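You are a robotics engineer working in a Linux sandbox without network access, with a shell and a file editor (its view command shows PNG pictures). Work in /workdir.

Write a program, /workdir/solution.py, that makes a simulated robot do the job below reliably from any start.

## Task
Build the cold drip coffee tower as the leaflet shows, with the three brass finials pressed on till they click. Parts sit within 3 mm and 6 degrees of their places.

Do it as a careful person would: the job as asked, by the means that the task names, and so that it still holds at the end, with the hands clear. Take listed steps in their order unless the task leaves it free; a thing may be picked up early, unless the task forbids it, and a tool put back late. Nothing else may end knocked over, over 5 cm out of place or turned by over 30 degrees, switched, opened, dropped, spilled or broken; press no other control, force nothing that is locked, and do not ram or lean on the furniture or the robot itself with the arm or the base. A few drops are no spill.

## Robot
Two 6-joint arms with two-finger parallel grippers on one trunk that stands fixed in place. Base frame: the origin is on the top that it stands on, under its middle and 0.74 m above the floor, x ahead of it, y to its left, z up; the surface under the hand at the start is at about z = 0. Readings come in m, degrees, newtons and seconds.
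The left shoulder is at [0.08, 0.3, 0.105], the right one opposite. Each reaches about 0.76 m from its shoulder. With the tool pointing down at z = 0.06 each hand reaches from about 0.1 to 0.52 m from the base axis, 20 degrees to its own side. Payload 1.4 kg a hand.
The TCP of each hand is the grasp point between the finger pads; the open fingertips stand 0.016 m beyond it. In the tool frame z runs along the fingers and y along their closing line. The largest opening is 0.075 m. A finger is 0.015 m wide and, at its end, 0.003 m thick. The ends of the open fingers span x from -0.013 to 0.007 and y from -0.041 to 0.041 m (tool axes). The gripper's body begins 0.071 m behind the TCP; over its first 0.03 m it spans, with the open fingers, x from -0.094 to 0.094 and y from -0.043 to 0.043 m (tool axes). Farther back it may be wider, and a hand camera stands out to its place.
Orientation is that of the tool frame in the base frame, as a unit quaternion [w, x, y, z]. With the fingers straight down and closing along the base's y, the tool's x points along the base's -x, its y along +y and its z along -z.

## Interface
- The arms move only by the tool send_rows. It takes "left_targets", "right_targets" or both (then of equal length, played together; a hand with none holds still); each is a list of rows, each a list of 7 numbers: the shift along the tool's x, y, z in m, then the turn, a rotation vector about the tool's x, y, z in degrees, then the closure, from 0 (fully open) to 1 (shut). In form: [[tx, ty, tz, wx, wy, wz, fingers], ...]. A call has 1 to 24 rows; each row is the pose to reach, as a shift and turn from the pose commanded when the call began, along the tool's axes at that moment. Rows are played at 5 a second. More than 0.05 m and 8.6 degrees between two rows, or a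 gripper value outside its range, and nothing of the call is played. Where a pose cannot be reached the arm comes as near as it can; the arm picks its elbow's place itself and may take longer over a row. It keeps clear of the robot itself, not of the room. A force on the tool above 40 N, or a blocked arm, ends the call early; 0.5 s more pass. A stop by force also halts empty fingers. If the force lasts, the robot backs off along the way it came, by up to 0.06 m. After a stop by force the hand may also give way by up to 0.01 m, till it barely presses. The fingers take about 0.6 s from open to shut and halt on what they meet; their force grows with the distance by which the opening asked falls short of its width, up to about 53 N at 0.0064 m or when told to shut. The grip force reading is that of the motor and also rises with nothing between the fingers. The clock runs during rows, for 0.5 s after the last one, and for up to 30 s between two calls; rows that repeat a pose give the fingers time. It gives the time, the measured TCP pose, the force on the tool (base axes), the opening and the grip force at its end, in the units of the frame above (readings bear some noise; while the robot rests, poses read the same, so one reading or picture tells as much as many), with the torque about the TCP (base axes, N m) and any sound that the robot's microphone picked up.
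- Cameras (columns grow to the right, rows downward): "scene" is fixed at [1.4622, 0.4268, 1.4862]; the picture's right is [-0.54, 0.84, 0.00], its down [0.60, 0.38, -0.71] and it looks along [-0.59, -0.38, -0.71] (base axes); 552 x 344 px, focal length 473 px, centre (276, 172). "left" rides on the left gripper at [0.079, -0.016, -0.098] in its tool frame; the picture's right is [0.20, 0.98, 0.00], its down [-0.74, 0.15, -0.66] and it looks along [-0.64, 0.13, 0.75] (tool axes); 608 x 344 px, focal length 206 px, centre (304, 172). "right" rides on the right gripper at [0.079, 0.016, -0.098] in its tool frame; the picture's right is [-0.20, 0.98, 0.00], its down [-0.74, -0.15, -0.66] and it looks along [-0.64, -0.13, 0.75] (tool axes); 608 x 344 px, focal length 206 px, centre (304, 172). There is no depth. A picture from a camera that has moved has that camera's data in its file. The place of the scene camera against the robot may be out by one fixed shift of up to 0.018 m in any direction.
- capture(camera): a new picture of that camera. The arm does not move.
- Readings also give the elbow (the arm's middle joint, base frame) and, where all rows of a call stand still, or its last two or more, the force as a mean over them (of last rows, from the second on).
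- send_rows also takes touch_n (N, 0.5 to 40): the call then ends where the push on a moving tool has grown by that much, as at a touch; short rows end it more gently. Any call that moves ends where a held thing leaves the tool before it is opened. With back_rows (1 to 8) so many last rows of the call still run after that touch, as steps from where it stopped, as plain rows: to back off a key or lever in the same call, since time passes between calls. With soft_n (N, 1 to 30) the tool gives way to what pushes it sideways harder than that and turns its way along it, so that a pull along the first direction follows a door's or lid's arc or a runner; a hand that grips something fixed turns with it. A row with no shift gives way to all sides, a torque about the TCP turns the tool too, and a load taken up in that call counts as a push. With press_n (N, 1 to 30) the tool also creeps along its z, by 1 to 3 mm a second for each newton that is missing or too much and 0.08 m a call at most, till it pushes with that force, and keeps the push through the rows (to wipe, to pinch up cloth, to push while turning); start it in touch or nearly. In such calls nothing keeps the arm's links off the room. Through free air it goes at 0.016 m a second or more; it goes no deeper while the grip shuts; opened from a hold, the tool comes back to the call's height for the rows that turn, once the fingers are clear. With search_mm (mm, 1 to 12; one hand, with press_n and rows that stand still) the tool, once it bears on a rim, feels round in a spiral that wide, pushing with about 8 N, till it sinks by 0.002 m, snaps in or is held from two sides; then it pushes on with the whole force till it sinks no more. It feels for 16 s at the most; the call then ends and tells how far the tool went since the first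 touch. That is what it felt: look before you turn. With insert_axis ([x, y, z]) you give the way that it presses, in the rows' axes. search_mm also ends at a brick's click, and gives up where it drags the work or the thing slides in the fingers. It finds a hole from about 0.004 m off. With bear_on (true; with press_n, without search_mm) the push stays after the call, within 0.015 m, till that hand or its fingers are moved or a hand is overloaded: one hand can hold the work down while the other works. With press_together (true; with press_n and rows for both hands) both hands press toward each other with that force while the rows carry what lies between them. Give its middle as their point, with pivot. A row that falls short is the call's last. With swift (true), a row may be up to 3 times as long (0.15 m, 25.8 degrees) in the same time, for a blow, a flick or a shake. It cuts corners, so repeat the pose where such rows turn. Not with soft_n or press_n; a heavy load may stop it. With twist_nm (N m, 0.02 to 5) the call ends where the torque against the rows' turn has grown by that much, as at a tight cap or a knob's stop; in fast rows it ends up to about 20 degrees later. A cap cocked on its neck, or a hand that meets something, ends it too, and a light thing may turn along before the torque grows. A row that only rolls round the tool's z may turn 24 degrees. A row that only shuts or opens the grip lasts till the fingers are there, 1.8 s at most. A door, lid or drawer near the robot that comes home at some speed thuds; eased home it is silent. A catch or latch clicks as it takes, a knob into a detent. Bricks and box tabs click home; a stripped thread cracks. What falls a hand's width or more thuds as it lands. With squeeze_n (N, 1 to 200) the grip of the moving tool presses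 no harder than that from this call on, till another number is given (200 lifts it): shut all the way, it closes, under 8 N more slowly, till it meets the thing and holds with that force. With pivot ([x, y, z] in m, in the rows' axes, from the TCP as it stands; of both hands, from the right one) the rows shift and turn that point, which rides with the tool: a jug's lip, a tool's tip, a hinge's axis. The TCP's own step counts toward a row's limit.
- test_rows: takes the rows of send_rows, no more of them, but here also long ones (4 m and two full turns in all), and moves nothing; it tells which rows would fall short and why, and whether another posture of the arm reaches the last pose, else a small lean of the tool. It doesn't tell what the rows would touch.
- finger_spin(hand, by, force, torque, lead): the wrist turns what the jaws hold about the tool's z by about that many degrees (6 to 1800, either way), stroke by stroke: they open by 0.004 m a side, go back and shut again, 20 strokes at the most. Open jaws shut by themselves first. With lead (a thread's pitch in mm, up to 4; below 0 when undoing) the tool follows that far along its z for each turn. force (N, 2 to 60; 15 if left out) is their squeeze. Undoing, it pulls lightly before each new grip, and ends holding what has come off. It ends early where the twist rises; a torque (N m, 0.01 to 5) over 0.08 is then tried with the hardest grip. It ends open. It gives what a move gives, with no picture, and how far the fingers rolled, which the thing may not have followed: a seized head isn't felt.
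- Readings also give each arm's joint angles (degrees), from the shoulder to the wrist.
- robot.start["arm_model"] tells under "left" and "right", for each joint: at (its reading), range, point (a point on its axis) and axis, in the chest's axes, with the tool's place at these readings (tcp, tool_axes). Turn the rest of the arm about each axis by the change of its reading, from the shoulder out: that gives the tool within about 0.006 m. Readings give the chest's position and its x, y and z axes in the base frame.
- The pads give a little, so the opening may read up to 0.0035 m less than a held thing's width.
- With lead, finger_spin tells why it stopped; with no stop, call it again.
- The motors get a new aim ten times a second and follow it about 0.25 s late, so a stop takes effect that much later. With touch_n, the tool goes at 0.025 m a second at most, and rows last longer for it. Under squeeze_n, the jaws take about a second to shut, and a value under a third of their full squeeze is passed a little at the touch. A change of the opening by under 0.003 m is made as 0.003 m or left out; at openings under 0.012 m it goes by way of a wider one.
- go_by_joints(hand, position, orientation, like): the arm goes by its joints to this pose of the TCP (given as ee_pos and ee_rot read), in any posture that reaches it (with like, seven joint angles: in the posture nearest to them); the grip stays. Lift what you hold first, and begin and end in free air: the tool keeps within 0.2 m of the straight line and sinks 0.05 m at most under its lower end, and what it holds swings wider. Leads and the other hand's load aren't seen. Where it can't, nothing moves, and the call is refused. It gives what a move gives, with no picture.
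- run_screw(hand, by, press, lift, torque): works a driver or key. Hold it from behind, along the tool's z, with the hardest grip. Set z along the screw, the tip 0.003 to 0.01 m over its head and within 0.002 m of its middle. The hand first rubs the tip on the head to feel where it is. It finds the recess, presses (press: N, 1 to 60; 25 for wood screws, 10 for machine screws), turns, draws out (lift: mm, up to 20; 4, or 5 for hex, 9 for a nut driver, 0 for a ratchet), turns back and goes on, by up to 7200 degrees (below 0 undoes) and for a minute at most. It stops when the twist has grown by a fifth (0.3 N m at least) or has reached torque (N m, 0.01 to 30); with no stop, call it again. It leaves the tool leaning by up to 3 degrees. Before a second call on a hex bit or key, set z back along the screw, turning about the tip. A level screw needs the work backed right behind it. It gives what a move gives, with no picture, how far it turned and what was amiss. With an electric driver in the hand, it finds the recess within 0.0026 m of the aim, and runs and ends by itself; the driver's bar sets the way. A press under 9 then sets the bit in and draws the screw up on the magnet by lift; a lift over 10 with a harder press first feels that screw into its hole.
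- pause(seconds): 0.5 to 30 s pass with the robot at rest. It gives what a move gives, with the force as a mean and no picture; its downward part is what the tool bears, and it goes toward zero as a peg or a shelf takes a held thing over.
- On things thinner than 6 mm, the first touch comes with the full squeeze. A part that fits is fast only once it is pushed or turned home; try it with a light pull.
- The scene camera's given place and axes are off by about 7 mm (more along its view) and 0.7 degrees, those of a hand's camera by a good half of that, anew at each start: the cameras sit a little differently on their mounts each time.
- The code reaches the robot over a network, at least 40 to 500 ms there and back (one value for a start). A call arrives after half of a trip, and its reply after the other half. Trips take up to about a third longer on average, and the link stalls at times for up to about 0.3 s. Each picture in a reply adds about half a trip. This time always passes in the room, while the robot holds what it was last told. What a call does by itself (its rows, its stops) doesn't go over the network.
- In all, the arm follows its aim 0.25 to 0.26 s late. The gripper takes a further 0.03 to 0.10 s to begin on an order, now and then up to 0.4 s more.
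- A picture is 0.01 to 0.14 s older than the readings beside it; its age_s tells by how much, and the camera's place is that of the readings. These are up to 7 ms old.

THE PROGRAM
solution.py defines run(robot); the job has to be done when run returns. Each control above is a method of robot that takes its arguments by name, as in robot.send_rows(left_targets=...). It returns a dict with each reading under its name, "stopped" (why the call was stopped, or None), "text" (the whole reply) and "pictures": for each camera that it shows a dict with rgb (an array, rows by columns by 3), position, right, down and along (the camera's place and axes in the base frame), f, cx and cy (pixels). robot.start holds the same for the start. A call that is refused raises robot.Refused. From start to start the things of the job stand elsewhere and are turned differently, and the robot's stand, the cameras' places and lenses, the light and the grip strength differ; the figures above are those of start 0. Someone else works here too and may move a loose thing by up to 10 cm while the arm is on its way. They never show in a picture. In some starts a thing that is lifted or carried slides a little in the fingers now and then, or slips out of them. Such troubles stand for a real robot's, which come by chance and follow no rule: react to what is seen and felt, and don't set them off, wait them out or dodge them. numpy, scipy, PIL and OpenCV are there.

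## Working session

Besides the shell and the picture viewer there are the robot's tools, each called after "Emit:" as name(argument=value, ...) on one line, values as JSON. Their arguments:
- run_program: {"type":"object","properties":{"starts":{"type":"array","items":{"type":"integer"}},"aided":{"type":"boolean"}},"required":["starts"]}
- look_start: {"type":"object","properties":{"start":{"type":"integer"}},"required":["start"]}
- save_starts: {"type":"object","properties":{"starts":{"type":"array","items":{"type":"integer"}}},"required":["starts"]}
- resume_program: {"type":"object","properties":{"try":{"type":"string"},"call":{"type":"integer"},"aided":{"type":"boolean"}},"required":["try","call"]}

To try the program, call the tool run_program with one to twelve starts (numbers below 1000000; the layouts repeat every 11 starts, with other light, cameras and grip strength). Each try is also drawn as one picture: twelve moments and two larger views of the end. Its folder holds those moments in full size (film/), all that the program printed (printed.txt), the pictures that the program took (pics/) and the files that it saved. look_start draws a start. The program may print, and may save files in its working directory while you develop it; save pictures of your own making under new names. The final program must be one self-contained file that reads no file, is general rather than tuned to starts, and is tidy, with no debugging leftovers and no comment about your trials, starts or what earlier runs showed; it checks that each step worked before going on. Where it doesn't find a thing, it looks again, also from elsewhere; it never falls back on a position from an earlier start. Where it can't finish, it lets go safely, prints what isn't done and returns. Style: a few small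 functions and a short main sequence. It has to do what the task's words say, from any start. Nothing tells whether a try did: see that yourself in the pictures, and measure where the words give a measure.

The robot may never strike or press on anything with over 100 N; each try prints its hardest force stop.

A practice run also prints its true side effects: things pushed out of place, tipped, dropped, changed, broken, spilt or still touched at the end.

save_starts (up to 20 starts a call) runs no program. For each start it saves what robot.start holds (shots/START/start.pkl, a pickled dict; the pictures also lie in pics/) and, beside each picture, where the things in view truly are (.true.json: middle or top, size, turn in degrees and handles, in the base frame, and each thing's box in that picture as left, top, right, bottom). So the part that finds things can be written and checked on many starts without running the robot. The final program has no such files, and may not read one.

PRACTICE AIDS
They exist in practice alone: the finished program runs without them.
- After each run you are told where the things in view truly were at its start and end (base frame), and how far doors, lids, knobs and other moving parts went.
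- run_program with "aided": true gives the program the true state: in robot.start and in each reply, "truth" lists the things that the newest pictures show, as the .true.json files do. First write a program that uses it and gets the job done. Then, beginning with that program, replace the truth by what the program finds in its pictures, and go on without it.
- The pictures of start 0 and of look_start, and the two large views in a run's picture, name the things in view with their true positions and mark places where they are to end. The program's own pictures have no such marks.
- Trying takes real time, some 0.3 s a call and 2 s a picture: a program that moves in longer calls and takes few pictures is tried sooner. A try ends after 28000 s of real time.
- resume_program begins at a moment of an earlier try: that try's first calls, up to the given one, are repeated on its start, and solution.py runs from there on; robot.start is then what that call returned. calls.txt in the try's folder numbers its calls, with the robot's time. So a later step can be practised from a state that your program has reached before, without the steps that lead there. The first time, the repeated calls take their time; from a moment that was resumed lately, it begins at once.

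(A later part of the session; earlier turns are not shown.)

```bash
cd /workdir; cat src/p8_skills.py
```

```text
# ---------------------------------------------------------------- picking

# In millimetres: the grasp's offset from the part's axis, the height of the fingertips on the part,
# the width held and the opening to come and go with; then the tool's tilts to choose from.
Grip = collections.namedtuple('Grip', 'offset tips width opening tilts')
GRIPS = {
    'base': Grip(-51.6, 19.5, 19, 36, (0, 10)),
    'drip dish': Grip(40, 6.5, 1.5, 22, (10, 20, 0)),
    'carafe': Grip(0, 77, 46, 70, (20, 30, 10)),
    'funnel': Grip(0, 10, 52, 75, (20, 10, 30, 0)),
    'pale post': Grip(0, 100, 18, 38, (25, 32, 40, 50)),
    'shelf': Grip(-37.2, 2, 35.5, 49, (25, 30, 35, 40, 43)),
    'coffee cylinder': Grip(0, 70, 56, 75, (35, 45, 55)),
    'filter': Grip(0, 50, 12, 24, (36, 40, 44)),
    'spreader': Grip(0, 7, 56, 75, (35, 40, 45)),
    'dark post': Grip(0, 70, 18, 38, (35, 42, 50, 60)),
    'finial': Grip(0, 5, 20, 38, (55, 52, 48)),
    'globe': Grip(0, 84, 48, 72, (58, 54, 64)),
    'lid': Grip(0, 7, 54, 75, (52, 50, 47)),
    'needle': Grip(0, 106, 20, 38, (80, 85, 76)),
}
PAD = 0.009  # from the TCP to the middle of the pads
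LIFT = 0.015  # how far the hand and its load keep over a part as they come and go


def grasp(kind, side, tilt):
    """The tool's frame in the part's."""
    grip = GRIPS[kind]
    height = (grip.tips + 7 * np.cos(np.radians(tilt)) + 6.3 * np.sin(np.radians(tilt))) * MM
    return shift(grip.offset * MM, 0, height) @ pointing(side, tilt) @ shift(z=-PAD)


def holds(kind, pose):
    """The holds to choose from on a part that stands or lies in this pose, the handiest first."""
    grip, lying = GRIPS[kind], lean(pose) > 30
    return [grasp(kind, side, tilt) @ shift(z=-0.002 * lying)
            for tilt in ((55, 62, 70, 80, 90) if lying else (*grip.tilts, 15, 2))
            for side in (90, -90)[:1 + bool(grip.offset)]]


def clearance(kind, pose):
    """How far the open fingers must rise to be clear of a part in this pose."""
    return (carry(pose, SHAPES[kind].corners) - carry(pose, [[0, 0, GRIPS[kind].tips * MM]]))[:, 2].max() + 0.004


def open_space(scene, kind, *touched):
    """The room as the right arm meets it with its fingers opened for a part."""
    return Space(scene, scene.arms['right'], touched, [(jaws(GRIPS[kind].opening * MM), np.eye(4))])


def easiest(space, kind, pose, hold, depth=0.01, mouth=None):
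    """How easily a part in this pose is reached with this hold, there and straight above, and in which spin.

    Up to the depth the tool should keep its tilt, and its camera should see the mouth, if there is one.
    """
    heights = np.array([0, depth + 0.004, max(depth, clearance(kind, pose)) + LIFT])
    upright = shift(z=heights) @ (pose @ spins(kind))[:, None] @ hold
    tools = space.arm.relieved(upright, upright)
    tipped = np.degrees(norm((tools - upright)[:, 1, :3, 2], axis=1))
    strain = np.nan_to_num(norm((space.arm.reach(tools[:, 0])[:, 4:] - [90, 0]) / 90, axis=1))
    ease = np.minimum(space.ease(tools), 1.2 - tipped / 6) * (1 - 0.1 * strain)
    if mouth is not None:
        cameras = space.arm.camera_at(tools[:, 1])
        for number in np.flatnonzero(ease > 0):
            seen = (off_centre(cameras[number, None], mouth)[0] < 1.1
                    and space.open_view(cameras[number, :3, 3], mouth, 0.01, space.touched))
            ease[number] *= 1 if seen else 0.7
    return ease.max(), spins(kind)[ease.argmax()]


def easiest_at(scene, seat, hold):
    return easiest(open_space(scene, seat.kind, seat.holder), seat.kind, seat.pose, hold, seat.depth, seat.mouth)


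def choose(scene, parts, seat):
    """The part to take and the hold on it that suit both the pick and the seat, or else the pick alone."""
    options, first = [], seat.kind == 'shelf' and min(parts, key=lambda part: norm(part.pose[:2, 3] - SHOULDER))
    for rank, hold in enumerate(holds(seat.kind, parts[0].pose)):
        placing, _ = easiest_at(scene, seat, hold)
        for part in parts:
            picking, spin = easiest(open_space(scene, part.kind, part, part.parent), part.kind, part.pose, hold)
            ease = min(1.5 * picking, placing) * (1 - 0.04 * rank / (1 + bool(GRIPS[part.kind].offset)))
            if picking > 0:
                options.append((max(ease, 0) + 0.05 * picking + (part is first and ease > 0.3), part, spin, hold, 180 - lean(hold), picking, placing))
    if not options:
        raise Trouble(f'there is no way to hold the {seat.kind}')
    _, part, spin, hold, *info = max(options, key=lambda option: option[0])
    say('choose', seat.kind, np.array(info), part.pose[:3, 3], round(lean(part.pose)))
    part.rest = part.rest @ spin
    return part, hold


def observe(scene, arm, things):
    """Fits things, then whatever else is near, to a new picture; returns the share found of each one's outline."""
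    view, right = look(scene, arm), scene.arms['right']
    for each in dict.fromkeys([arm, right]):
        view.fit(each.fingers)
    shares = [view.follow(thing) if arm is right else view.fit(thing) for thing in things]
    for other in scene.things:
        if other.known and other not in things and norm(other.pose[:3, 3] - things[0].pose[:3, 3]) < 0.22:
            view.fit(other, need=0.65)
    return np.nan_to_num(np.array(shares, float))


def take_hold(scene, part, hold):
    """Brings the open fingers down round a part, checking on the way that it is there, and shuts them."""
    arm, grip, top = scene.arms['right'], GRIPS[part.kind], clearance(part.kind, part.pose)
    above = shift(z=top + LIFT) @ part.pose @ hold
    set_jaws(scene, arm, grip.opening * MM)
    travel(scene, arm, arm.reach(arm.relieved(above, above)))
    for height, need in ((top / 2 + 0.003, 0.42), (0, 0.25)):
        part.loosen(spread(1.5 if part.root is part else 0.7, 0, 0, 0))
        shares = observe(scene, arm, [*dict.fromkeys([part, part.root])])
        say('pick', shares.round(2), (to_twist(inv(part.pose) @ arm.pose @ inv(hold)) * 1000).round(1))
        if shares[0] < need:
            (part if shares[-1] > 0.5 else part.root).lose()
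            raise Trouble(f'the {part.kind} is not where it was')
        settle(scene, arm, arm.fingers, shift(z=height) @ part.pose @ hold, 0.0012 + height / 4)
    set_jaws(scene, arm, 0)
    say('closed', arm.opening, (to_twist(inv(part.pose) @ arm.pose @ inv(hold)) * 1000).round(1))
    if abs(arm.opening - grip.width * MM) > min(0.005, grip.width * MM * 0.3 + 0.0025) or arm.opening < 0.0008:
        let_go(scene, part)
        part.lose()
        raise Trouble(f'the fingers have missed the {part.kind}')


def let_go(scene, part):
    """Opens the fingers and lifts them clear of the part."""
    arm = scene.arms['right']
    arm.load = None
    set_jaws(scene, arm, GRIPS[part.kind].opening * MM)
    settle(scene, arm, arm.fingers, shift(z=clearance(part.kind, part.pose) + LIFT) @ arm.pose, 0.004, 0.006)


def withdraw(scene):
    """Lifts the right hand straight up until its load, or else its fingers, are clear of everything."""
    arm, rises = scene.arms['right'], np.arange(0.01, 0.125, 0.004)
    thing = arm.load or arm.fingers
    clear = scene.gap(thing, shift(z=rises) @ thing.pose) > 0.008
    goal = shift(z=rises[clear.argmax()] + 0.01) @ arm.pose
    glide(scene, arm, arm.relieved(goal, goal), 0.004)


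def pick(scene, part, hold):
    """Lifts a part. The jaws centre it between them and leave it as it is along their faces."""
    arm, pad = scene.arms['right'], shift(z=PAD)
    take_hold(scene, part, hold)
    off = to_twist(inv(arm.pose @ pad) @ part.pose @ hold @ pad) * [1, 0, 1, 0, 1, 0]
    arm.load, arm.width, part.hints = part, arm.opening, [part.pose]
    part.put(arm.fingers, arm.pose @ pad @ from_twist(off) @ inv(hold @ pad), spread(1.5, 1.5, 1.5, 1.5),
             shift(*(arm.pose @ pad)[:3, 3]))
    withdraw(scene)
    say('lifted', arm.opening, observe(scene, arm, [part]).round(2), (scene.belief.mean[part.slot] * 1000).round(1))


def free_place(scene, part, seat):
    """A free place on the table to lay the held part, if possible one from which it can be taken to its seat."""
    space, hold, options = open_space(scene, part.kind), inv(part.pose) @ scene.arms['right'].pose, []
    ways = [(rest, [other for other in holds(part.kind, rest) if easiest_at(scene, seat, other)[0] > 0.2])
            for rest in rests(part.kind)]
    for rest, wanted in ways * (400 // len(ways)):
        pose = shift(*RANDOM.uniform((0.15, -0.6), (0.46, 0.1))) @ turn('z', RANDOM.uniform(0, 360)) @ rest
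        if scene.gap(part, pose) > 0.025:
            ease, spin = easiest(space, part.kind, pose, hold)
            if ease > 0.2:
                onward = max([easiest(space, part.kind, pose, other)[0] for other in wanted], default=0)
                options.append((min(ease, 0.7) + 2 * np.clip(onward, 0, 0.9) - lean(rest) / 360, pose @ spin))
    if not options:
        raise Trouble(f'there is no place to lay the {part.kind}')
    say('free place', len(options), max(options, key=lambda option: option[0])[0])
    return max(options, key=lambda option: option[0])[1]


def set_down(scene, seat):
    """Lays the held part on the table."""
    arm = scene.arms['right']
    part, pose = arm.load, free_place(scene, arm.load, seat)
    above = shift(z=LIFT + 0.01) @ pose
    travel(scene, arm, arm.reach(arm.relieved(above @ inv(part.pose) @ arm.pose, above)))
    observe(scene, arm, [part])
    settle(scene, arm, part, shift(z=0.006) @ pose, 0.003)
    glide(scene, arm, shift(z=-0.011) @ arm.pose, 0.003)
    push(scene, arm, part.middle, np.zeros(3))
    part.put(scene.belief, pose, spread(6, 0, 0, 5), shift(*part.middle))
    let_go(scene, part)
    say('laid', observe(scene, arm, [part]), part.pose[:3, 3], lean(part.pose))


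# ---------------------------------------------------------------- placing

PECKS = [0, 0, *(0.0016 * np.exp(2j * np.pi * np.arange(5) / 5)), *(0.003 * np.exp(2j * np.pi * np.arange(0.5, 6) / 6))]


def misfit(part, seat):
    """The part's foot in the seat's frame."""
    return (inv(seat.pose) @ part.pose)[:3, 3]


def watch(scene, part, seat, spin, across):
    """Brings the left camera, if it can, to where it sees the seat's mouth and is out of the right arm's way."""
    arm, watcher, expected = scene.arms['right'], scene.arms['left'], []
    for height in (0, clearance(part.kind, seat.pose) + LIFT):
        tool = shift(z=height) @ seat.pose @ spin @ inv(part.pose) @ arm.pose
        real = arm.physical(arm.reach(arm.relieved(tool, tool)))
        expected += arm.bodies(real, [(jaws(GRIPS[part.kind].opening * MM), np.eye(4))])[1:]
    space = Space(scene, watcher, expected=expected)
    with contextlib.suppress(Unreachable):
        travel(scene, watcher, viewpoint(space, seat.mouth, 0.19, 28, across, part.shape.high[0] + 0.01, [part, seat.holder]))


def inspect(scene, part, seat, tag=''):
    """Looks at a part and its holder with both hands' cameras; returns the best share found of each one's outline.

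    The right camera judges distance poorly, so that is left to the left one.
    """
    right, left = scene.arms['right'], scene.arms['left']
    near = observe(scene, right, [part, seat.holder])
    part.loosen_along(0.002 * unit(part.middle - right.camera.pose[:3, 3]))
    far = observe(scene, left, [part, seat.holder])
    rel = adjoint(inv(shift(*seat.mouth))) @ (part.jacobian - seat.holder.jacobian)
    say(tag, np.r_[near[::-1], far[::-1]].round(2), (misfit(part, seat) * 1000).round(1), round(lean(inv(seat.pose) @ part.pose), 1), 'sd', (1000 * np.sqrt(np.diag(rel @ scene.belief.cov @ rel.T))[:3]).round(1), 'lag', (right.command - right.joints).round(1))
    return np.maximum(near, far)


def doubt(part, seat):
    """The level direction in which the part's foot is least surely known against its seat, times that spread."""
    effect = (adjoint(inv(shift(*part.pose[:3, 3]))) @ (part.jacobian - seat.holder.jacobian))[:2]
    variance, axes = np.linalg.eigh(effect @ part.belief.cov @ effect.T)
    return axes[:, 1] * np.sqrt(variance[1])


def hover(scene, part, seat, spin):
    """Carries the part over its seat and measures both afresh, since either may have shifted on the way."""
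    arm, above = scene.arms['right'], seat.pose @ shift(z=seat.depth + LIFT) @ spin
    travel(scene, arm, arm.reach(arm.relieved(above @ inv(part.pose) @ arm.pose, above)))
    watch(scene, part, seat, spin, seat.mouth - arm.camera.pose[:3, 3])
    part.loosen(spread(2.5, 3.5, 2.5, 1.5))
    if inspect(scene, part, seat, 'hover')[1] < 0.35:
        seat.holder.root.lose()
        raise Trouble(f'the {seat.holder.kind} is not where it was')
    if norm(doubt(part, seat)) > 0.0012:
        watch(scene, part, seat, spin, doubt(part, seat))
        inspect(scene, part, seat, 'hover2')


def lower(scene, part, seat, aim):
    """Lowers the part into its seat, a deep one in stages; returns whether it got there."""
    arm = scene.arms['right']
    for height in [*np.arange(seat.depth - 0.01, 0.02, -0.03), 0]:
        goal = seat.pose @ shift(z=height - 0.0015) @ aim
        glide(scene, arm, arm.relieved(goal @ inv(part.pose) @ arm.pose, goal), 0.003)
        part.loosen(spread(0.5, 0.5, 0.5, 0.5))
        seat.holder.loosen(spread(1.5 if seat.holder.kind == 'carafe' else 0.3, 0, 0, 0))
        inspect(scene, part, seat, 'down')
        if misfit(part, seat)[2] > height + seat.slack:
            return False
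    return True


def insert(scene, part, seat, spin):
    """Lines the part up over its seat and lowers it; where it lands on the rim, tries again a little to one side."""
    arm, drift = scene.arms['right'], np.zeros(2)
    for attempt, peck in enumerate(PECKS):
        aim = shift(*np.array([peck.real, peck.imag]) - drift) @ spin
        if attempt == 1:
            watch(scene, part, seat, spin, seat.mouth - scene.arms['left'].camera.pose[:3, 3])
        for _ in range(3):
            settle(scene, arm, part, seat.pose @ shift(z=seat.depth + 0.004) @ aim, 0.0008)
            inspect(scene, part, seat, 'near')
            if norm(misfit(part, seat)[:2] - aim[:2, 3]) < 0.0009:
                break
        start = misfit(part, seat)[:2]
        if lower(scene, part, seat, aim):
            return
        drift += (np.clip(misfit(part, seat)[:2] - start, -0.003, 0.003) - drift) / 2
        push(scene, arm, part.pose[:3, 3], np.zeros(3))
        settle(scene, arm, part, shift(z=0.005) @ part.pose, 0.002)
    withdraw(scene)
    set_down(scene, seat)
    raise Trouble(f'the {part.kind} does not go in')


def centre(scene, part, seat):
    """Shifts the carafe, which has play in its dish, onto the tower's axis: by its neck or by the funnel in it."""
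    arm, stack = scene.arms['right'], [part] + [seat.holder] * (part.kind == 'funnel')
    for _ in range(6):
        off = seat.holder.root.pose[:2, 3] - np.mean([thing.pose[:2, 3] for thing in stack], axis=0)
        say('centre', (off * 1000).round(1))
        if norm(off) < 0.001:
            break
        glide(scene, arm, shift(*off) @ arm.pose)
        stack[-1].loosen(spread(1, 0, 0.3, 0))
        inspect(scene, part, seat, 'centred')


def release(scene, part, seat):
    """Lets go of a part in its seat and makes sure that it stays down and upright."""
    part.put(seat.holder, seat.pose, spread(1.2, 2, 1.5, 1))
    let_go(scene, part)
    if inspect(scene, part, seat, 'after')[0] < 0.3:
        part.lose()
    if not part.known or misfit(part, seat)[2] > seat.slack + 0.001 or lean(part.pose) > 5:
        raise Trouble(f'the {part.kind} is not in its place')
    if part.kind != 'finial':
        scene.belief.measure(np.eye(len(scene.belief.mean))[part.slot][2:5] * [[1], [0.06], [0.06]],
                             -scene.belief.mean[part.slot][2:5] * [1, 0.06, 0.06], 0.0005)


def place(scene, part, seat):
    """Puts the held part in its seat. If the hold does not allow it, lays it down to be taken anew."""
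    ease, spin = easiest_at(scene, seat, inv(part.pose) @ scene.arms['right'].pose)
    if ease <= 0:
        set_down(scene, seat)
        raise Trouble(f'the {part.kind} needs another hold')
    hover(scene, part, seat, spin)
    insert(scene, part, seat, spin)
    if part.kind in ('carafe', 'funnel'):
        centre(scene, part, seat)
    release(scene, part, seat)


def pressing_hold(scene, part):
    """The hold on a seated finial that leaves the wrist the most room to press."""
    arm, space, options = scene.arms['right'], open_space(scene, part.kind, part, part.parent), []
    for tilt, spin in itertools.product(range(50, 76, 5), turn('z', np.arange(0, 360, 5))):
        tool = part.pose @ spin @ grasp(part.kind, 0, tilt)
        joints = arm.reach(tool)
        if arm.headroom(joints) > 5:
            give = yielding(arm, joints, part.pose[:3, 3], [0, 0, -1])[3]
            force = (LIMITS[1, 3] - arm.reading_for(joints)[3]) / give
            ease = space.ease(np.array([[tool, shift(z=clearance(part.kind, part.pose) + LIFT) @ tool]]))[0]
            if ease > 0:
                options.append((min(force / 24, 1) + 0.4 * min(ease, 0.7) - 0.001 * (tilt + abs(joints[4] - 90)), inv(part.pose) @ tool, tilt, force, ease))
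    if not options:
        raise Trouble('there is no way to press the finial')
    say('pressing', np.array(max(options, key=lambda option: option[0])[2:]))
    return max(options, key=lambda option: option[0])[1]


def press_home(scene, part):
    """Takes a seated finial anew and presses it straight down, harder and harder, until it clicks."""
    arm, clicks = scene.arms['right'], scene.clicks
    if not part.known:
        raise Trouble('the finial is not on its post')
    take_hold(scene, part, pressing_hold(scene, part))
    for force in (5, 10, 14, 17, 20, 23, 26):
        reply = push(scene, arm, part.pose[:3, 3], [0, 0, -force])
        say('press', force, reply['right_ft_force'], (arm.pose[:3, 3] * 1000).round(1), arm.command.round(1), (arm.command - arm.joints).round(1))
        if scene.clicks > clicks:
            break
    for force in (force / 2, 2, 0):
        push(scene, arm, part.pose[:3, 3], [0, 0, -force])
    let_go(scene, part)
    if scene.clicks == clicks:
        raise Trouble('the finial has not clicked')
```

```bash
cd /workdir; ls dev; cat dev/go.py dev/wrap.py dev/s2.py dev/ed.py dev/lib.py
```

```text
a1.py
a10.py
a11.py
a12.py
a13.py
a14.py
a2.py
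a3.py
a4.py
a5.py
a6.py
a7.py
a8.py
a9.py
base0.py
bench.py
bias.py
bl.py
c1.py
c2.py
c3.py
cam.py
cam2.py
ctr.py
cv.py
dry.py
e1.py
e2.py
e3.py
e4.py
e5.py
e6.py
ed.py
err.py
err2.py
f1.py
fake.py
first.py
go.py
kin.py
kreg.py
lag.py
lf.py
lf2.py
lf3.py
lib.py
lids.py
lk.py
lk2.py
meas.py
mk.sh
mont.py
r2.py
reach.py
rect.py
rep.py
s1.py
s2.py
s3.py
s4.py
shapefit.py
slide.py
st.py
sur.py
sur2.py
sv.py
t1.py
t2.py
t3.py
t4.py
t5.py
t6.py
t7.py
t8.py
t9.py
vis0.py
why.py
wrap.py
"""python3 dev/go.py LAST [run step]: builds solution.py for the truth-started test, optionally resumed"""
import sys,glob,base64,zlib,os
os.chdir('/workdir'); last=int(sys.argv[1]); res,call='',0
if len(sys.argv)>2:
    f=glob.glob(f'runs/{sys.argv[2]}/snap/step{int(sys.argv[3]):02d}_*.pkl')[0]; call=int(f.split('_')[-1][:-4])
    res=base64.b64encode(zlib.compress(open(f,'rb').read())).decode(); print('resume',sys.argv[2],'call',call)
open('/tmp/cfg.py','w').write(f'LAST={last}\nCALL0={call}\nRESUME={res!r}\nDROPS={os.environ.get("DROPS","{}")}\n')
os.system('dev/mk.sh /tmp/cfg.py dev/s2.py '+os.environ.get('EXTRA',''))


# ======== development wrapper
import pickle as _pickle, time as _time, os as _os, traceback as _tb, sys as _sys
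np.set_printoptions(precision=4, suppress=True, linewidth=200)
DEV = {'n': 0, 'log': [], 'scene': None, 'truth': None, 't0': _time.time(), 'snap': True, 'time_s': 0, 'fits': []}
class _Proxy:
    def __init__(s, robot):
        s.robot, s.start, s.Refused = robot, robot.start, robot.Refused
        DEV['truth'] = robot.start.get('truth'); DEV['log'].append(('start', {}, robot.start))
    def __getattr__(s, name):
        def call(**kw):
            r = getattr(s.robot, name)(**kw); DEV['n'] += 1
            DEV['time_s'] = r.get('time_s', DEV['time_s'])
            if r.get('truth'): DEV['truth'] = r['truth']
            q = dict(r); q['pictures'] = {c: {k: v for k, v in p.items() if k != 'rgb'} for c, p in (r.get('pictures') or {}).items()}
            DEV['log'].append((name, kw, q))
            if r.get('stopped'): say('STOPPED', r['stopped'])
            for line in r.get('text', '').split('\n'):
                if 'heard' in line or 'short' in line: say('TEXT', line)
            return r
        return call
def say(*a):
    with open('say.txt', 'a') as f: print(f"[{DEV['n']} {DEV['time_s']:.0f}s {_time.time()-DEV['t0']:.0f}r]", *a, file=f)
def _state(scene):
    own = [t for a in scene.arms.values() for t in (a.camera, a.fingers)]
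    objs = [scene.belief] + list(scene.arms.values()) + own + scene.things + [scene.mast.camera, scene.mast]
    ref = lambda v: ('@', objs.index(v)) if isinstance(v, (Thing, Arm, Belief, Mast)) else v
    dump = lambda o: {k: ref(v) for k, v in o.__dict__.items() if k not in ('shape', 'cached', 'robot', 'reply', 'arms', 'things')}
    return [dump(o) for o in objs + [scene]]
def _restore(state, robot=None):
    scene = Scene.__new__(Scene)
    objs = [Belief.__new__(Belief)] + [Arm.__new__(Arm) for _ in range(2)] + [Thing.__new__(Thing) for _ in range(len(state) - 4)]
    mast = 'mast' in state[-1]
    if mast: objs[-1] = Mast.__new__(Mast)
    for o, d in zip(objs + [scene], state):
        o.__dict__.update({k: objs[v[1]] if isinstance(v, tuple) and len(v) == 2 and isinstance(v[0], str) and v[0] == '@' else v for k, v in d.items()})
    if mast: objs = objs[:-2]
    for t in objs[3:]: t.shape = SHAPES.get(t.kind); t.__dict__.setdefault('hints', [])
    scene.__dict__.setdefault('site', None)
    for a in objs[1:3]: a.cached = (None, None); a.fingers.shape = jaws(round(a.opening, 4)); a.reply = {a.hand + '_joint angles': np.insert(a.joints, 2, 0), a.hand + '_opening': a.opening}
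    scene.robot, scene.arms, scene.things = robot, {a.hand: a for a in objs[1:3]}, objs[7:]
    scene.belief.cov = scene.belief.cov.astype(float); scene.__dict__.setdefault('clicks', 0)
    return scene
def snapshot(scene, name):
    _os.makedirs('snap', exist_ok=True); _pickle.dump(_state(scene), open(f'snap/{name}.pkl', 'wb'))
_look = look
def look(scene, arm):
    view = _look(scene, arm); DEV['scene'] = scene
    if DEV['snap']: snapshot(scene, f"{DEV['n']:03d}_{arm.hand}")
    return view
def truths():
    T = DEV['truth'] or []; return T['things'] if isinstance(T, dict) else T
def finish():
    _pickle.dump(DEV['log'], open('log.pkl', 'wb')); print('cpu', round(_time.process_time()), 'real', round(_time.time() - DEV['t0']))
_run,_send=run,send
class _Enough(Exception): pass
def dev_step(scene,i,step):
    snapshot(scene,f"step{i:02d}_{DEV['n']}"); DEV['step']=step.name
    if i>=LAST: raise _Enough()
    say('STEP',step.name)
def send(scene,arm,commands):
    rows=DROPS.get(DEV.get('step'))
    if rows and arm.load and len(commands)>=12:
        del DROPS[DEV['step']]; say('FORCED DROP'); part=arm.load
        _send(scene,arm,commands[:rows]); part.lose(); arm.load=None
        set_jaws(scene,arm,arm.opening+0.008); set_jaws(scene,arm,0); raise Trouble('forced drop')
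    return _send(scene,arm,commands)
def run(robot):
    robot=_Proxy(robot)
    try:
        if RESUME:
            import base64,zlib; scene=_restore(_pickle.loads(zlib.decompress(base64.b64decode(RESUME))),robot); DEV['n']=CALL0
            print('undone',assemble(scene))
            for arm in scene.arms.values(): park(scene,arm)
        else: _run(robot)
    except _Enough: print('enough')
    except Exception as e: say(_tb.format_exc()); print('CRASH',repr(e)[:200])
    finally: robot.capture(camera='scene'); finish()
def sub(p,a,b):
    p='/workdir/src/'+[f for f in __import__('os').listdir('/workdir/src') if f.startswith(p)][0] if '/' not in p else p
    s=open(p).read(); assert s.count(a)==1,(p,a,s.count(a)); open(p,'w').write(s.replace(a,b))
def cut(p,a,b,new):
    """replaces from a up to (not including) b; b None = to the end"""
    p='/workdir/src/'+[f for f in __import__('os').listdir('/workdir/src') if f.startswith(p)][0] if '/' not in p else p
    s=open(p).read(); assert s.count(a)==1,(p,a,s.count(a)); i=s.index(a); j=len(s) if b is None else s.index(b,i+1); open(p,'w').write(s[:i]+new+s[j:])
import sys, os, glob, pickle, time
sys.path.insert(0,'/workdir/dev'); os.chdir('/workdir')
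for _f in sorted(glob.glob('/workdir/src/p*.py')): exec(compile(open(_f).read(),_f,'exec'))
np.set_printoptions(precision=4,suppress=True,linewidth=200)
from mont import mont
def overlay(view,things,S=2,crop=None,gamma=0.8,marks=True):
    im=cv2.resize((255*(view.picture['rgb']/255.)**gamma).astype(np.uint8),None,fx=S,fy=S,interpolation=cv2.INTER_CUBIC)
    for t in things:
        if not t.parent: continue
        P,uv,n,m,room=view.contour(t)
        if not len(P): continue
        off,b=view.edges(uv,n,m,room,1.5)
        for p,o,bb in zip(uv,off,b):
            c=(0,255,0) if abs(o)<0.8 and bb>0.35 else (255,0,0)
            cv2.circle(im,tuple((((p+0.5)*S-0.5)*16).astype(int).tolist()),int(16*(0.6 if S<3 else 1)),c,-1,cv2.LINE_AA,4)
    if crop is not None: x0,y0,x1,y1=[int(v*S) for v in crop]; im=im[max(y0,0):y1,max(x0,0):x1]
    return im
KIND={'tower base':'base','tower shelf':'shelf','drip dish':'drip dish','small carafe':'carafe','white funnel':'funnel','pale post':'pale post','dark post':'dark post','coffee cylinder':'coffee cylinder','steel filter':'filter','red spreader':'spreader','water globe':'globe','globe lid':'lid','drip needle':'needle','brass finial':'finial'}
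def truth_pose(t):
    k=KIND.get(t['name'])
    if k is None: return None,None
    c=np.array(t['centre']); T=shift(c[0],c[1],t['foot_top_z'][0])
    if k in('base','shelf'): T=T@turn('z',t['yaw']+90)@shift(x=-0.01675)
    return k,T
def tlist(r):
    T=r['truth']; return T['things'] if isinstance(T,dict) else T
def replay(run):
    """yields (index, merged reply, hand, picture) for captures; calls on_read for moves"""
    L=pickle.load(open(run+'/log.pkl','rb')); return L
exec(open('/workdir/dev/wrap.py').read()); look=_look
class Still:
    def __init__(s,start): s.start=start
def load(run):
    L=pickle.load(open(run+'/log.pkl','rb')); files=[f for f in sorted(glob.glob(run+'/pics/*.png'),key=lambda f:int(os.path.basename(f).split('_')[0])) if not os.path.basename(f).startswith('000')]
    caps=[i for i,l in enumerate(L) if l[0]=='capture']
    assert len(files)>=len(caps),(len(files),len(caps))
    return L,dict(zip(caps,files))
def picture(L,files,i):
    h=L[i][1]['camera']; return dict(L[i][2]['pictures'][h],rgb=cv2.imread(files[i])[...,::-1].copy())
def views(run,scene=None):
    L,files=load(run); sc=scene or Scene(Still(L[0][2]))
    for h,a in sc.arms.items(): View(sc,a,L[0][2]['pictures'][h]).fit(a.fingers)
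    yield sc
    for i,(name,kw,r) in enumerate(L):
        if i and 'right_ee_pos' in r:
            for a in sc.arms.values(): a.read(r)
        if name=='capture': yield View(sc,sc.arms[kw['camera']],picture(L,files,i))
def all_truth(run):
    L=pickle.load(open(run+'/log.pkl','rb')); T={}
    for _,_,r in L:
        if r.get('truth'):
            for t in tlist(r): T.setdefault((t['name'],tuple(t['centre'])),t)
    return list(T.values())
_runs={}
def snap(run,i):
    if run not in _runs: _runs[run]=load(run)
    L,files=_runs[run]; h=L[i][1]['camera']; sc=_restore(pickle.load(open(f'{run}/snap/{i:03d}_{h}.pkl','rb')))
    return View(sc,sc.arms[h],picture(L,files,i))

state_of,restored=_state,_restore
def load(run):
    L=pickle.load(open(run+'/log.pkl','rb')); files=[f for f in sorted(glob.glob(run+'/pics/*.png'),key=lambda f:int(os.path.basename(f).split('_')[0])) if not os.path.basename(f).startswith('000')]
    import re; c0=int(re.search(r'^CALL0=(\d+)',open(run+'/solution.py').read(),re.M).group(1)); L=[L[0]]*(c0+1)+L[1:]
    caps=[i for i,l in enumerate(L) if l[0]=='capture']
    return L,dict(zip(caps,files[len(files)-len(caps):]))
```

```bash
cd /workdir; cat dev/rep.py dev/first.py dev/sur2.py dev/sv.py; ls runs | tail -30; ls /tmp/fnd /tmp/meas
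```

```text
"""replays the looks from 'lifted' to the last 'near' with the present code: python3 dev/rep.py runs,.. kinds,.. [patch files]"""
exec(open('/workdir/dev/lib.py').read())
import re
def say(*a): pass
HOVER=spread(2.5,3.5,2.5,1.5); SLIDE=0
def case(a):
    run,name,c0,tags,patch=a
    if patch: exec(open(patch).read(),globals())
    L,files=load(run); step=[s for s in STEPS if s.name==name][0]
    sc=_restore(pickle.load(open(f'{run}/snap/{c0:03d}_right.pkl','rb'))); R=sc.arms['right']; part=R.load
    holder=[t for t in sc.things if t.built==step.on][0]; seat=Seat(holder,step); at=[c0-1]
    def look(scene,arm):
        while True:
            at[0]+=1; n,kw,r=L[at[0]]
            if n=='capture': assert kw['camera']==arm.hand; return View(scene,arm,picture(L,files,at[0]))
            for e in sc.arms.values(): e.read(r)
    globals()['look']=look
    def advance():
        while L[at[0]+1][0]!='capture':
            at[0]+=1
            for e in sc.arms.values(): e.read(L[at[0]][2])
    observe(sc,R,[part]); shs=[]
    for c,tag in tags:
        advance()
        if tag=='hover': part.loosen(HOVER); sc.belief.mean[part.slot]+=SLIDE
        inspect(sc,part,seat,tag)
    tr=[truth_pose(t) for i in (c-1,c) for t in tlist(L[i][2])]
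    def near(t):
        c=[P for k,P in tr if k==t.kind and norm(P[:3,3]-t.pose[:3,3])<0.025]
        return c[0] if c else None
    P,H=near(part),near(holder)
    if P is None or H is None: return None
    if holder.kind in SYMMETRY: H=min(H@spins(holder.kind),key=lambda h:norm(h[:3,:3]-holder.pose[:3,:3]))
    true=(P[:3,3]-(H@seat.offset)[:3,3])*1000
    mid=carry(part.pose,np.array([[0,0,part.shape.middle[2]]]))[0]-[0,0,part.shape.middle[2]] if part.kind!='shelf' else part.pose[:3,3]
    h=np.degrees(np.arctan2(R.pose[1,2],R.pose[0,2]))
    return part.kind,turn('z',-h)[:3,:3]@((mid-seat.pose[:3,3])*1000-true),run[5:],c
if __name__=='__main__':
  import multiprocessing as mp
  for patch in sys.argv[3:] or ['']:
    cases=[]
    for run in sorted(r for a in sys.argv[1].split(',') for r in glob.glob('runs/'+a+'*')):
        if not os.path.exists(run+'/log.pkl') or run.endswith('022_start27'): continue
        for blk in open(run+'/say.txt').read().split('STEP ')[1:]:
            name=blk.split('\n')[0]
            if not any(k in name for k in sys.argv[2].split(',')): continue
            seq=[(int(c),t) for c,t in re.findall(r'\[(\d+) \d+s \d+r\] (lifted|hover2|hover|near|down) ',blk)]; t=[s[1] for s in seq]
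            if 'down' in t and t.count('lifted')==1: cases.append((run,name,seq[0][0],seq[1:t.index('down')],patch if patch!='-' else ''))
    out=collections.defaultdict(list); t0=time.time()
    with mp.Pool(2) as p:
        for r in p.imap(case,cases):
            if r: out[r[0]].append(r[1])
    print('==',patch,round(time.time()-t0),'s')
    for k,v in out.items():
        E=np.array(v); h=norm(E[:,:2],axis=1); print(f'{k:16s}',len(E),'mean',E.mean(0).round(1),'sd',E.std(0).round(1),'level rms %.2f max %.1f'%(np.sqrt((h**2).mean()),h.max()))
"""how far the first look at each pick moves the part against the camera: mm, and in sigmas"""
exec(open('/workdir/dev/lib.py').read())
import re
def one(run):
    T=open(run+'/say.txt').read(); out=[]
    for k,xyz,i in re.findall(r'choose ([a-z ]+) \[[^\]]*\] \[([^\]]*)\].*\n(?:.*\n)*?\[(\d+) \S+ \S+\] pick',T):
        v=snap(run,int(i)); sc=v.scene; a=sc.arms['right']; c=[t for t in sc.every(k) if t.known]
        t=min(c,key=lambda t:norm(t.pose[:3,3]-np.array(xyz.split(),float))); at=lambda:(inv(a.pose)@t.pose@[0,0,GRIPS[k].tips*MM,1])[:3]
        J=(adjoint(inv(shift(*a.pose[:3,3])))@(t.jacobian-a.jacobian))[:3]; C=J@sc.belief.cov@J.T; p0=at(); t.loosen(spread(1.5,0,0,0))
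        v.fit(a.fingers); sh=v.fit(t) or 0; v.fit(t.root); d=a.pose[:3,:3]@(at()-p0)
        out.append(f'{k[:3]}:{norm(d)*1000:.0f}'+(f'({np.sqrt(d@inv(C)@d):.0f}s)' if d@inv(C)@d>9 else '')+('?' if sh<0.45 else ''))
    s=_restore(pickle.load(open(glob.glob(run+'/snap/step00*')[0],'rb'))); TT=[truth_pose(t) for t in all_truth(run)]
    err=lambda t:min((t.pose[:3,3]-P[:3,3] for k,P in TT if k==t.kind),key=norm)*1000
    return run[5:]+' '+' '.join(out)+'\n    after survey: '+' '.join(f'{k[:4]} {err(s.every(k)[0])[:2].round()}' for k in('base','globe','pale post'))
if __name__=='__main__':
    import multiprocessing as mp
    with mp.Pool(2) as p:
        for r in p.imap(one,sorted(r for a in sys.argv[1:] for r in glob.glob('runs/'+a+'*'))): print(r,flush=True)
"""replays the first sweep of runs through survey(); per kind: best score at a true spot / at a wrong spot"""
exec(open('/workdir/dev/lib.py').read())
class Second(Exception): pass
def one(run):
    global sweep,say,weigh
    L,files=load(run); sc=Scene(Still(L[0][2])); n=[0]
    ends=glob.glob(run+'/snap/step99*'); end=int(ends[0].split('_')[-1][:-4]) if ends else len(L)
    T={}
    for _,_,r in L[:end]:
        if r.get('truth'):
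            for t in tlist(r):
                k,P=truth_pose(t)
                if k: T[(k,tuple(P[:2,3].round(2)))]=P
    def sweep(scene,slope):
        out=[]
        if n[0]: raise Second()
        n[0]=1; seen_left=False
        for i in range(1,end):
            name,kw,r=L[i]
            if name=='capture' and kw['camera']=='right' and seen_left: break
            if 'right_ee_pos' in r:
                for a in sc.arms.values(): a.read(r)
            if name=='capture': out.append(View(sc,sc.arms[kw['camera']],picture(L,files,i))); seen_left|=kw['camera']=='left'
        return out
    rec={}
    def say(*a): pass
    def weigh(scene,views,thing,pose,*a):
        s=_weigh(scene,views,thing,pose,*a)
        ok=any(k==thing.kind and norm(P[:2,3]-thing.pose[:2,3])<0.02 for (k,_),P in T.items())
        rec.setdefault(thing.kind,[0,0]); rec[thing.kind][1-ok]=max(rec[thing.kind][1-ok],s); return s
    for h,a in sc.arms.items(): View(sc,a,L[0][2]["pictures"][h]).fit(a.fingers)
    t0=time.time(); note=''
    try: survey(sc)
    except Second: note='SECOND '+str([t.kind for t in sc.things if not t.parent][:4])
    bad=[t.kind for t in sc.things[:13] if t.known and t.kind not in("rack","leaflet","lid") and not any(k==t.kind and norm(P[:2,3]-t.pose[:2,3])<0.02 for (k,_),P in T.items())]
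    os.makedirs('/tmp/fnd',exist_ok=True)
    if not note and not bad: pickle.dump(state_of(sc),open(f'/tmp/fnd/{int(run.split("start")[1])%11}.pkl','wb'))
    return f"{run[5:]:12s} {time.time()-t0:3.0f}s "+' '.join(f'{k[:4]} {rec[k][0]*100:.0f}/{rec[k][1]*100:.0f}' for k in sorted(rec) if k not in('rack','leaflet'))+f" rack {max(rec.get('rack',[0]))*100:.0f} {note} {'BAD '+str(bad) if bad else ''}"
_weigh=weigh
def dev_step(*a): pass
def set_jaws(*a): pass
if __name__=='__main__':
    import multiprocessing as mp
    runs=[r for a in sys.argv[1:] for r in sorted(glob.glob("runs/"+a+"*")) if os.path.exists(r+"/log.pkl")]
    with mp.Pool(2,maxtasksperchild=1) as p:
        for r in p.imap(one,runs): print(r,flush=True)
"""python3 dev/sv.py run kind[,kind] radius calls... : refit and overlay, cropped round the first kind"""
from lib import *
def caps(run): return sorted(int(os.path.basename(f).split('_')[0]) for f in glob.glob(run+'/snap/[0-9]*.pkl'))
def show(run,kinds,r,calls,cols=2,W=700,fit=True):
    ims=[]
    for i in calls:
        v=snap(run,i); sc=v.scene; R=sc.arms['right']
        ts=[t for k in kinds for t in sc.things if t.parent and (t.kind==k or t.built==k or k=='load' and t is R.load)]
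        if fit: v.fit(v.arm.fingers); sh=[v.fit(t,need=0.3) for t in ts]; print(i,v.arm.hand,np.array(sh,float).round(2))
        m=v.project(carry(R.pose,np.array([[0,0,0.015]])))[0][0]
        m=np.clip(m,[r,r*0.75],[608-r,344-r*0.75])
        im=overlay(v,ts+[R.fingers],4,(m[0]-r,m[1]-r*0.75,m[0]+r,m[1]+r*0.75))
        ims.append(cv2.resize(im,(W,W*3//4),interpolation=cv2.INTER_AREA))
    mont(ims,cols,1,labels=calls)
if __name__=='__main__':
    run='runs/'+sys.argv[1]
    if len(sys.argv)==2: print(caps(run)); sys.exit()
    calls=[int(c) for c in sys.argv[4:]]
    show(run,sys.argv[2].split(','),float(sys.argv[3]),calls,2 if len(calls)<5 else 3,700 if len(calls)<5 else 500)
019_start6
020_start6
021_start11
021_start12
021_start13
021_start14
021_start15
021_start16
021_start17
021_start18
021_start19
021_start20
021_start21
022_start22
022_start23
022_start25
022_start26
022_start27
022_start28
022_start29
022_start30
023_start29
024_start13
024_start23
024_start25
024_start26
024_start27
024_start28
024_start29
024_start30
/tmp/fnd:
0.pkl
1.pkl
2.pkl
3.pkl
4.pkl
5.pkl
6.pkl
7.pkl
8.pkl

/tmp/meas:
022_start22.pkl
022_start23.pkl
022_start25.pkl
022_start27.pkl
022_start28.pkl
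022_start29.pkl
022_start30.pkl
024_start13.pkl
024_start23.pkl
024_start25.pkl
024_start26.pkl
024_start27.pkl
024_start28.pkl
024_start29.pkl
024_start30.pkl
```

```bash
cd /workdir; export OMP_NUM_THREADS=1 OPENBLAS_NUM_THREADS=1; for s in 23 27; do echo == $s; grep -n "STEP\|TROUBLE\|STOPPED\|TEXT" runs/024_start$s/say.txt | cut -c1-170 | tail -32; done; time python3 dev/first.py 024
```

```text
== 23
177:[507 843s 658r] STEP upper shelf
187:[535 892s 688r] STEP finial 1
206:[589 966s 751r] TEXT heard: snap
208:[594 974s 762r] STEP finial 2
226:[641 1045s 823r] TEXT heard: snap
228:[646 1053s 832r] STEP finial 3
244:[687 1120s 890r] TEXT heard: snap
246:[692 1128s 901r] STEP globe
258:[729 1178s 941r] STEP lid
268:[756 1223s 972r] STEP needle
271:[762 1241s 979r] TROUBLE needle the needle is not where it was
275:[779 1275s 996r] TROUBLE needle the needle is not where it was
281:[804 1318s 1018r] STOPPED stopped in row 9 (right hand): the arm was blocked; the commanded pose is now the measured one
282:[804 1318s 1018r] TROUBLE needle stopped in row 9 (right hand): the arm was blocked; the commanded pose is now the measured one
283:[805 1321s 1019r] STOPPED stopped in row 9 (right hand): the arm was blocked; the commanded pose is now the measured one
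285:[812 1340s 1040r] TROUBLE needle the lid is not where it was
286:[813 1346s 1052r] TEXT heard: pop, pop
287:[817 1352s 1067r] STOPPED stopped in row 12 (right hand): the arm was blocked (hand on something outside); the commanded pose is now the measured one
288:[817 1352s 1067r] TEXT heard: pop
289:[817 1352s 1067r] TROUBLE needle stopped in row 12 (right hand): the arm was blocked (hand on something outside); the commanded pose is now the measured one
290:[821 1360s 1083r] TEXT heard: snap
291:[823 1363s 1089r] STOPPED stopped in row 10 (right hand): the arm was blocked (hand on something outside); the commanded pose is now the measured one
292:[823 1363s 1089r] TROUBLE needle stopped in row 10 (right hand): the arm was blocked (hand on something outside); the commanded pose is now the measured one
293:[829 1374s 1118r] STOPPED stopped in row 10 (right hand): the arm was blocked (hand on something outside); the commanded pose is now the measured one
294:[829 1374s 1118r] TROUBLE needle stopped in row 10 (right hand): the arm was blocked (hand on something outside); the commanded pose is now the measured one
295:[835 1386s 1152r] TEXT heard: pop, thud
297:[843 1400s 1187r] TEXT heard: thud, thud
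298:[845 1404s 1193r] TEXT heard: thud, thud
299:[847 1407s 1198r] TEXT heard: thud, thud
300:[849 1410s 1200r] TEXT right hand out of reach, approached as far as the arm can: row 7 (row 7: joint 1 at its end (1 is at the shoulder); short by 0.009 m and 2.0 de
301:[849 1410s 1200r] TROUBLE needle the arm fell short
307:    undone = assemble(scene) if persist(scene, 'survey', 3, survey) else [step.name for step in STEPS]
== 27
72:[186 330s 319r] STEP pale post 2
82:[215 385s 363r] STEP pale post 3
93:[248 437s 399r] STEP lower shelf
103:[278 485s 433r] STEP coffee cylinder
113:[305 526s 459r] STEP filter
126:[342 576s 490r] STEP spreader
136:[372 627s 517r] STEP dark post 1
146:[404 683s 553r] STEP dark post 2
158:[443 743s 591r] STEP dark post 3
170:[481 801s 630r] STEP upper shelf
185:[539 878s 719r] STEP finial 1
204:[587 946s 783r] TEXT heard: snap
206:[592 953s 792r] STEP finial 2
235:[687 1082s 921r] STOPPED stopped in row 3 (right hand): the arm was blocked (hand on something outside); the commanded pose is now the measured one
236:[687 1082s 921r] TROUBLE finial 2 stopped in row 3 (right hand): the arm was blocked (hand on something outside); the commanded pose is now the measured one
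245:[702 1103s 945r] STOPPED stopped in row 4 (right hand): the arm was blocked (hand on something outside); the commanded pose is now the measured one
246:[702 1103s 945r] TROUBLE finial 2 stopped in row 4 (right hand): the arm was blocked (hand on something outside); the commanded pose is now the measured one
247:[703 1105s 946r] TEXT heard: thud
250:[707 1110s 951r] TROUBLE finial 2 the finial is not where it was
251:[709 1114s 952r] STEP finial 3
252:[713 1123s 965r] TEXT heard: pop
253:[715 1126s 970r] STOPPED stopped in row 10 (right hand): the arm was blocked (hand on something outside); the commanded pose is now the measured one
254:[715 1126s 970r] TROUBLE finial 3 stopped in row 10 (right hand): the arm was blocked (hand on something outside); the commanded pose is now the measured one
257:[731 1160s 1024r] TEXT heard: thud, thud, thud, thud
263:[746 1186s 1040r] TROUBLE finial 3 the shelf is not where it was
265:[761 1229s 1067r] TROUBLE finial 3 no free way for the arm
267:[768 1248s 1078r] TROUBLE finial 3 the shelf is not where it was
270:[786 1290s 1106r] TROUBLE finial 3 the shelf is not where it was
273:[807 1344s 1143r] TROUBLE finial 3 the shelf is not where it was
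276:[824 1386s 1173r] TROUBLE finial 3 the shelf is not where it was
279:[841 1429s 1199r] TROUBLE finial 3 the shelf is not where it was
285:    undone = assemble(scene) if persist(scene, 'survey', 3, survey) else [step.name for step in STEPS]
024_start13 dri:5 car:3 fun:5(3s) pal:11 pal:3 pal:1 she:4 cof:3 fil:6(3s) spr:1 dar:1 dar:3 dar:1 she:4 fin:3 fin:1 fin:1 glo:3 lid:4 nee:3
    after survey: base [2. 5.] glob [-1. -2.] pale [ 1. -6.]
024_start23 dri:4 car:5 fun:3 pal:10 pal:5 pal:0? pal:3 pal:11(5s) she:2 cof:6 fil:9(4s) spr:5 dar:11(7s) dar:6 dar:6 she:4 fin:10(4s) fin:5 fin:4 glo:12(4s) lid:6 nee:0? nee:0? nee:9
    after survey: base [ 5. -2.] glob [ 0. -2.] pale [12. -3.]
024_start25 dri:3 car:4 fun:3 pal:9 pal:8 pal:7 she:4 cof:4 fil:7(4s) spr:3 dar:7 dar:4 dar:4 she:4 fin:8 fin:6 fin:4 glo:3 lid:3 nee:5
    after survey: base [ 2. -1.] glob [-2. -0.] pale [12. -8.]
024_start26 dri:2 car:4 fun:5 pal:8 pal:5 pal:5 she:7(4s) cof:4 fil:3 spr:2 dar:4 dar:6 dar:3 she:3 fin:4 fin:3 fin:2 glo:2 lid:1 nee:0? nee:5
    after survey: base [ 1. -3.] glob [3. 0.] pale [  5. -10.]
024_start27 dri:3 car:3 fun:4 pal:6 pal:3 pal:2 she:6(5s) cof:3 fil:6(3s) spr:3 dar:2 dar:2 dar:2 she:3 fin:4 fin:3 fin:2
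    after survey: base [2. 0.] glob [-0. -3.] pale [ 6. -3.]
024_start28 dri:2 car:3 fun:0? fun:4 fun:2 pal:5 pal:3 pal:1 she:2 cof:3 fil:5 spr:4 dar:2 dar:3 dar:3 she:3 fin:3 fin:1 fin:1 glo:3 lid:2 nee:1
    after survey: base [ 2. -3.] glob [-1. -4.] pale [ 4. -5.]
024_start29 dri:4 car:3 fun:7(4s) pal:7 pal:4 pal:2 she:2 cof:7(3s) fil:7(3s) spr:2 dar:3 dar:3 dar:4 she:2 fin:4 fin:1 fin:2 fin:2 glo:4 lid:1 nee:5
    after survey: base [-1. -0.] glob [-1. -4.] pale [ 7. -7.]
024_start30 dri:3 car:4 fun:3 pal:3 pal:3 pal:3 she:3 cof:4 fil:7(4s) spr:2 dar:4 dar:1 dar:1 she:5 fin:1 fin:1 fin:1 glo:3 lid:1 nee:4
    after survey: base [-0. -1.] glob [-2. -4.] pale [ 3. -2.]
real	0m10.615s
user	0m18.643s
sys	0m0.487s
```

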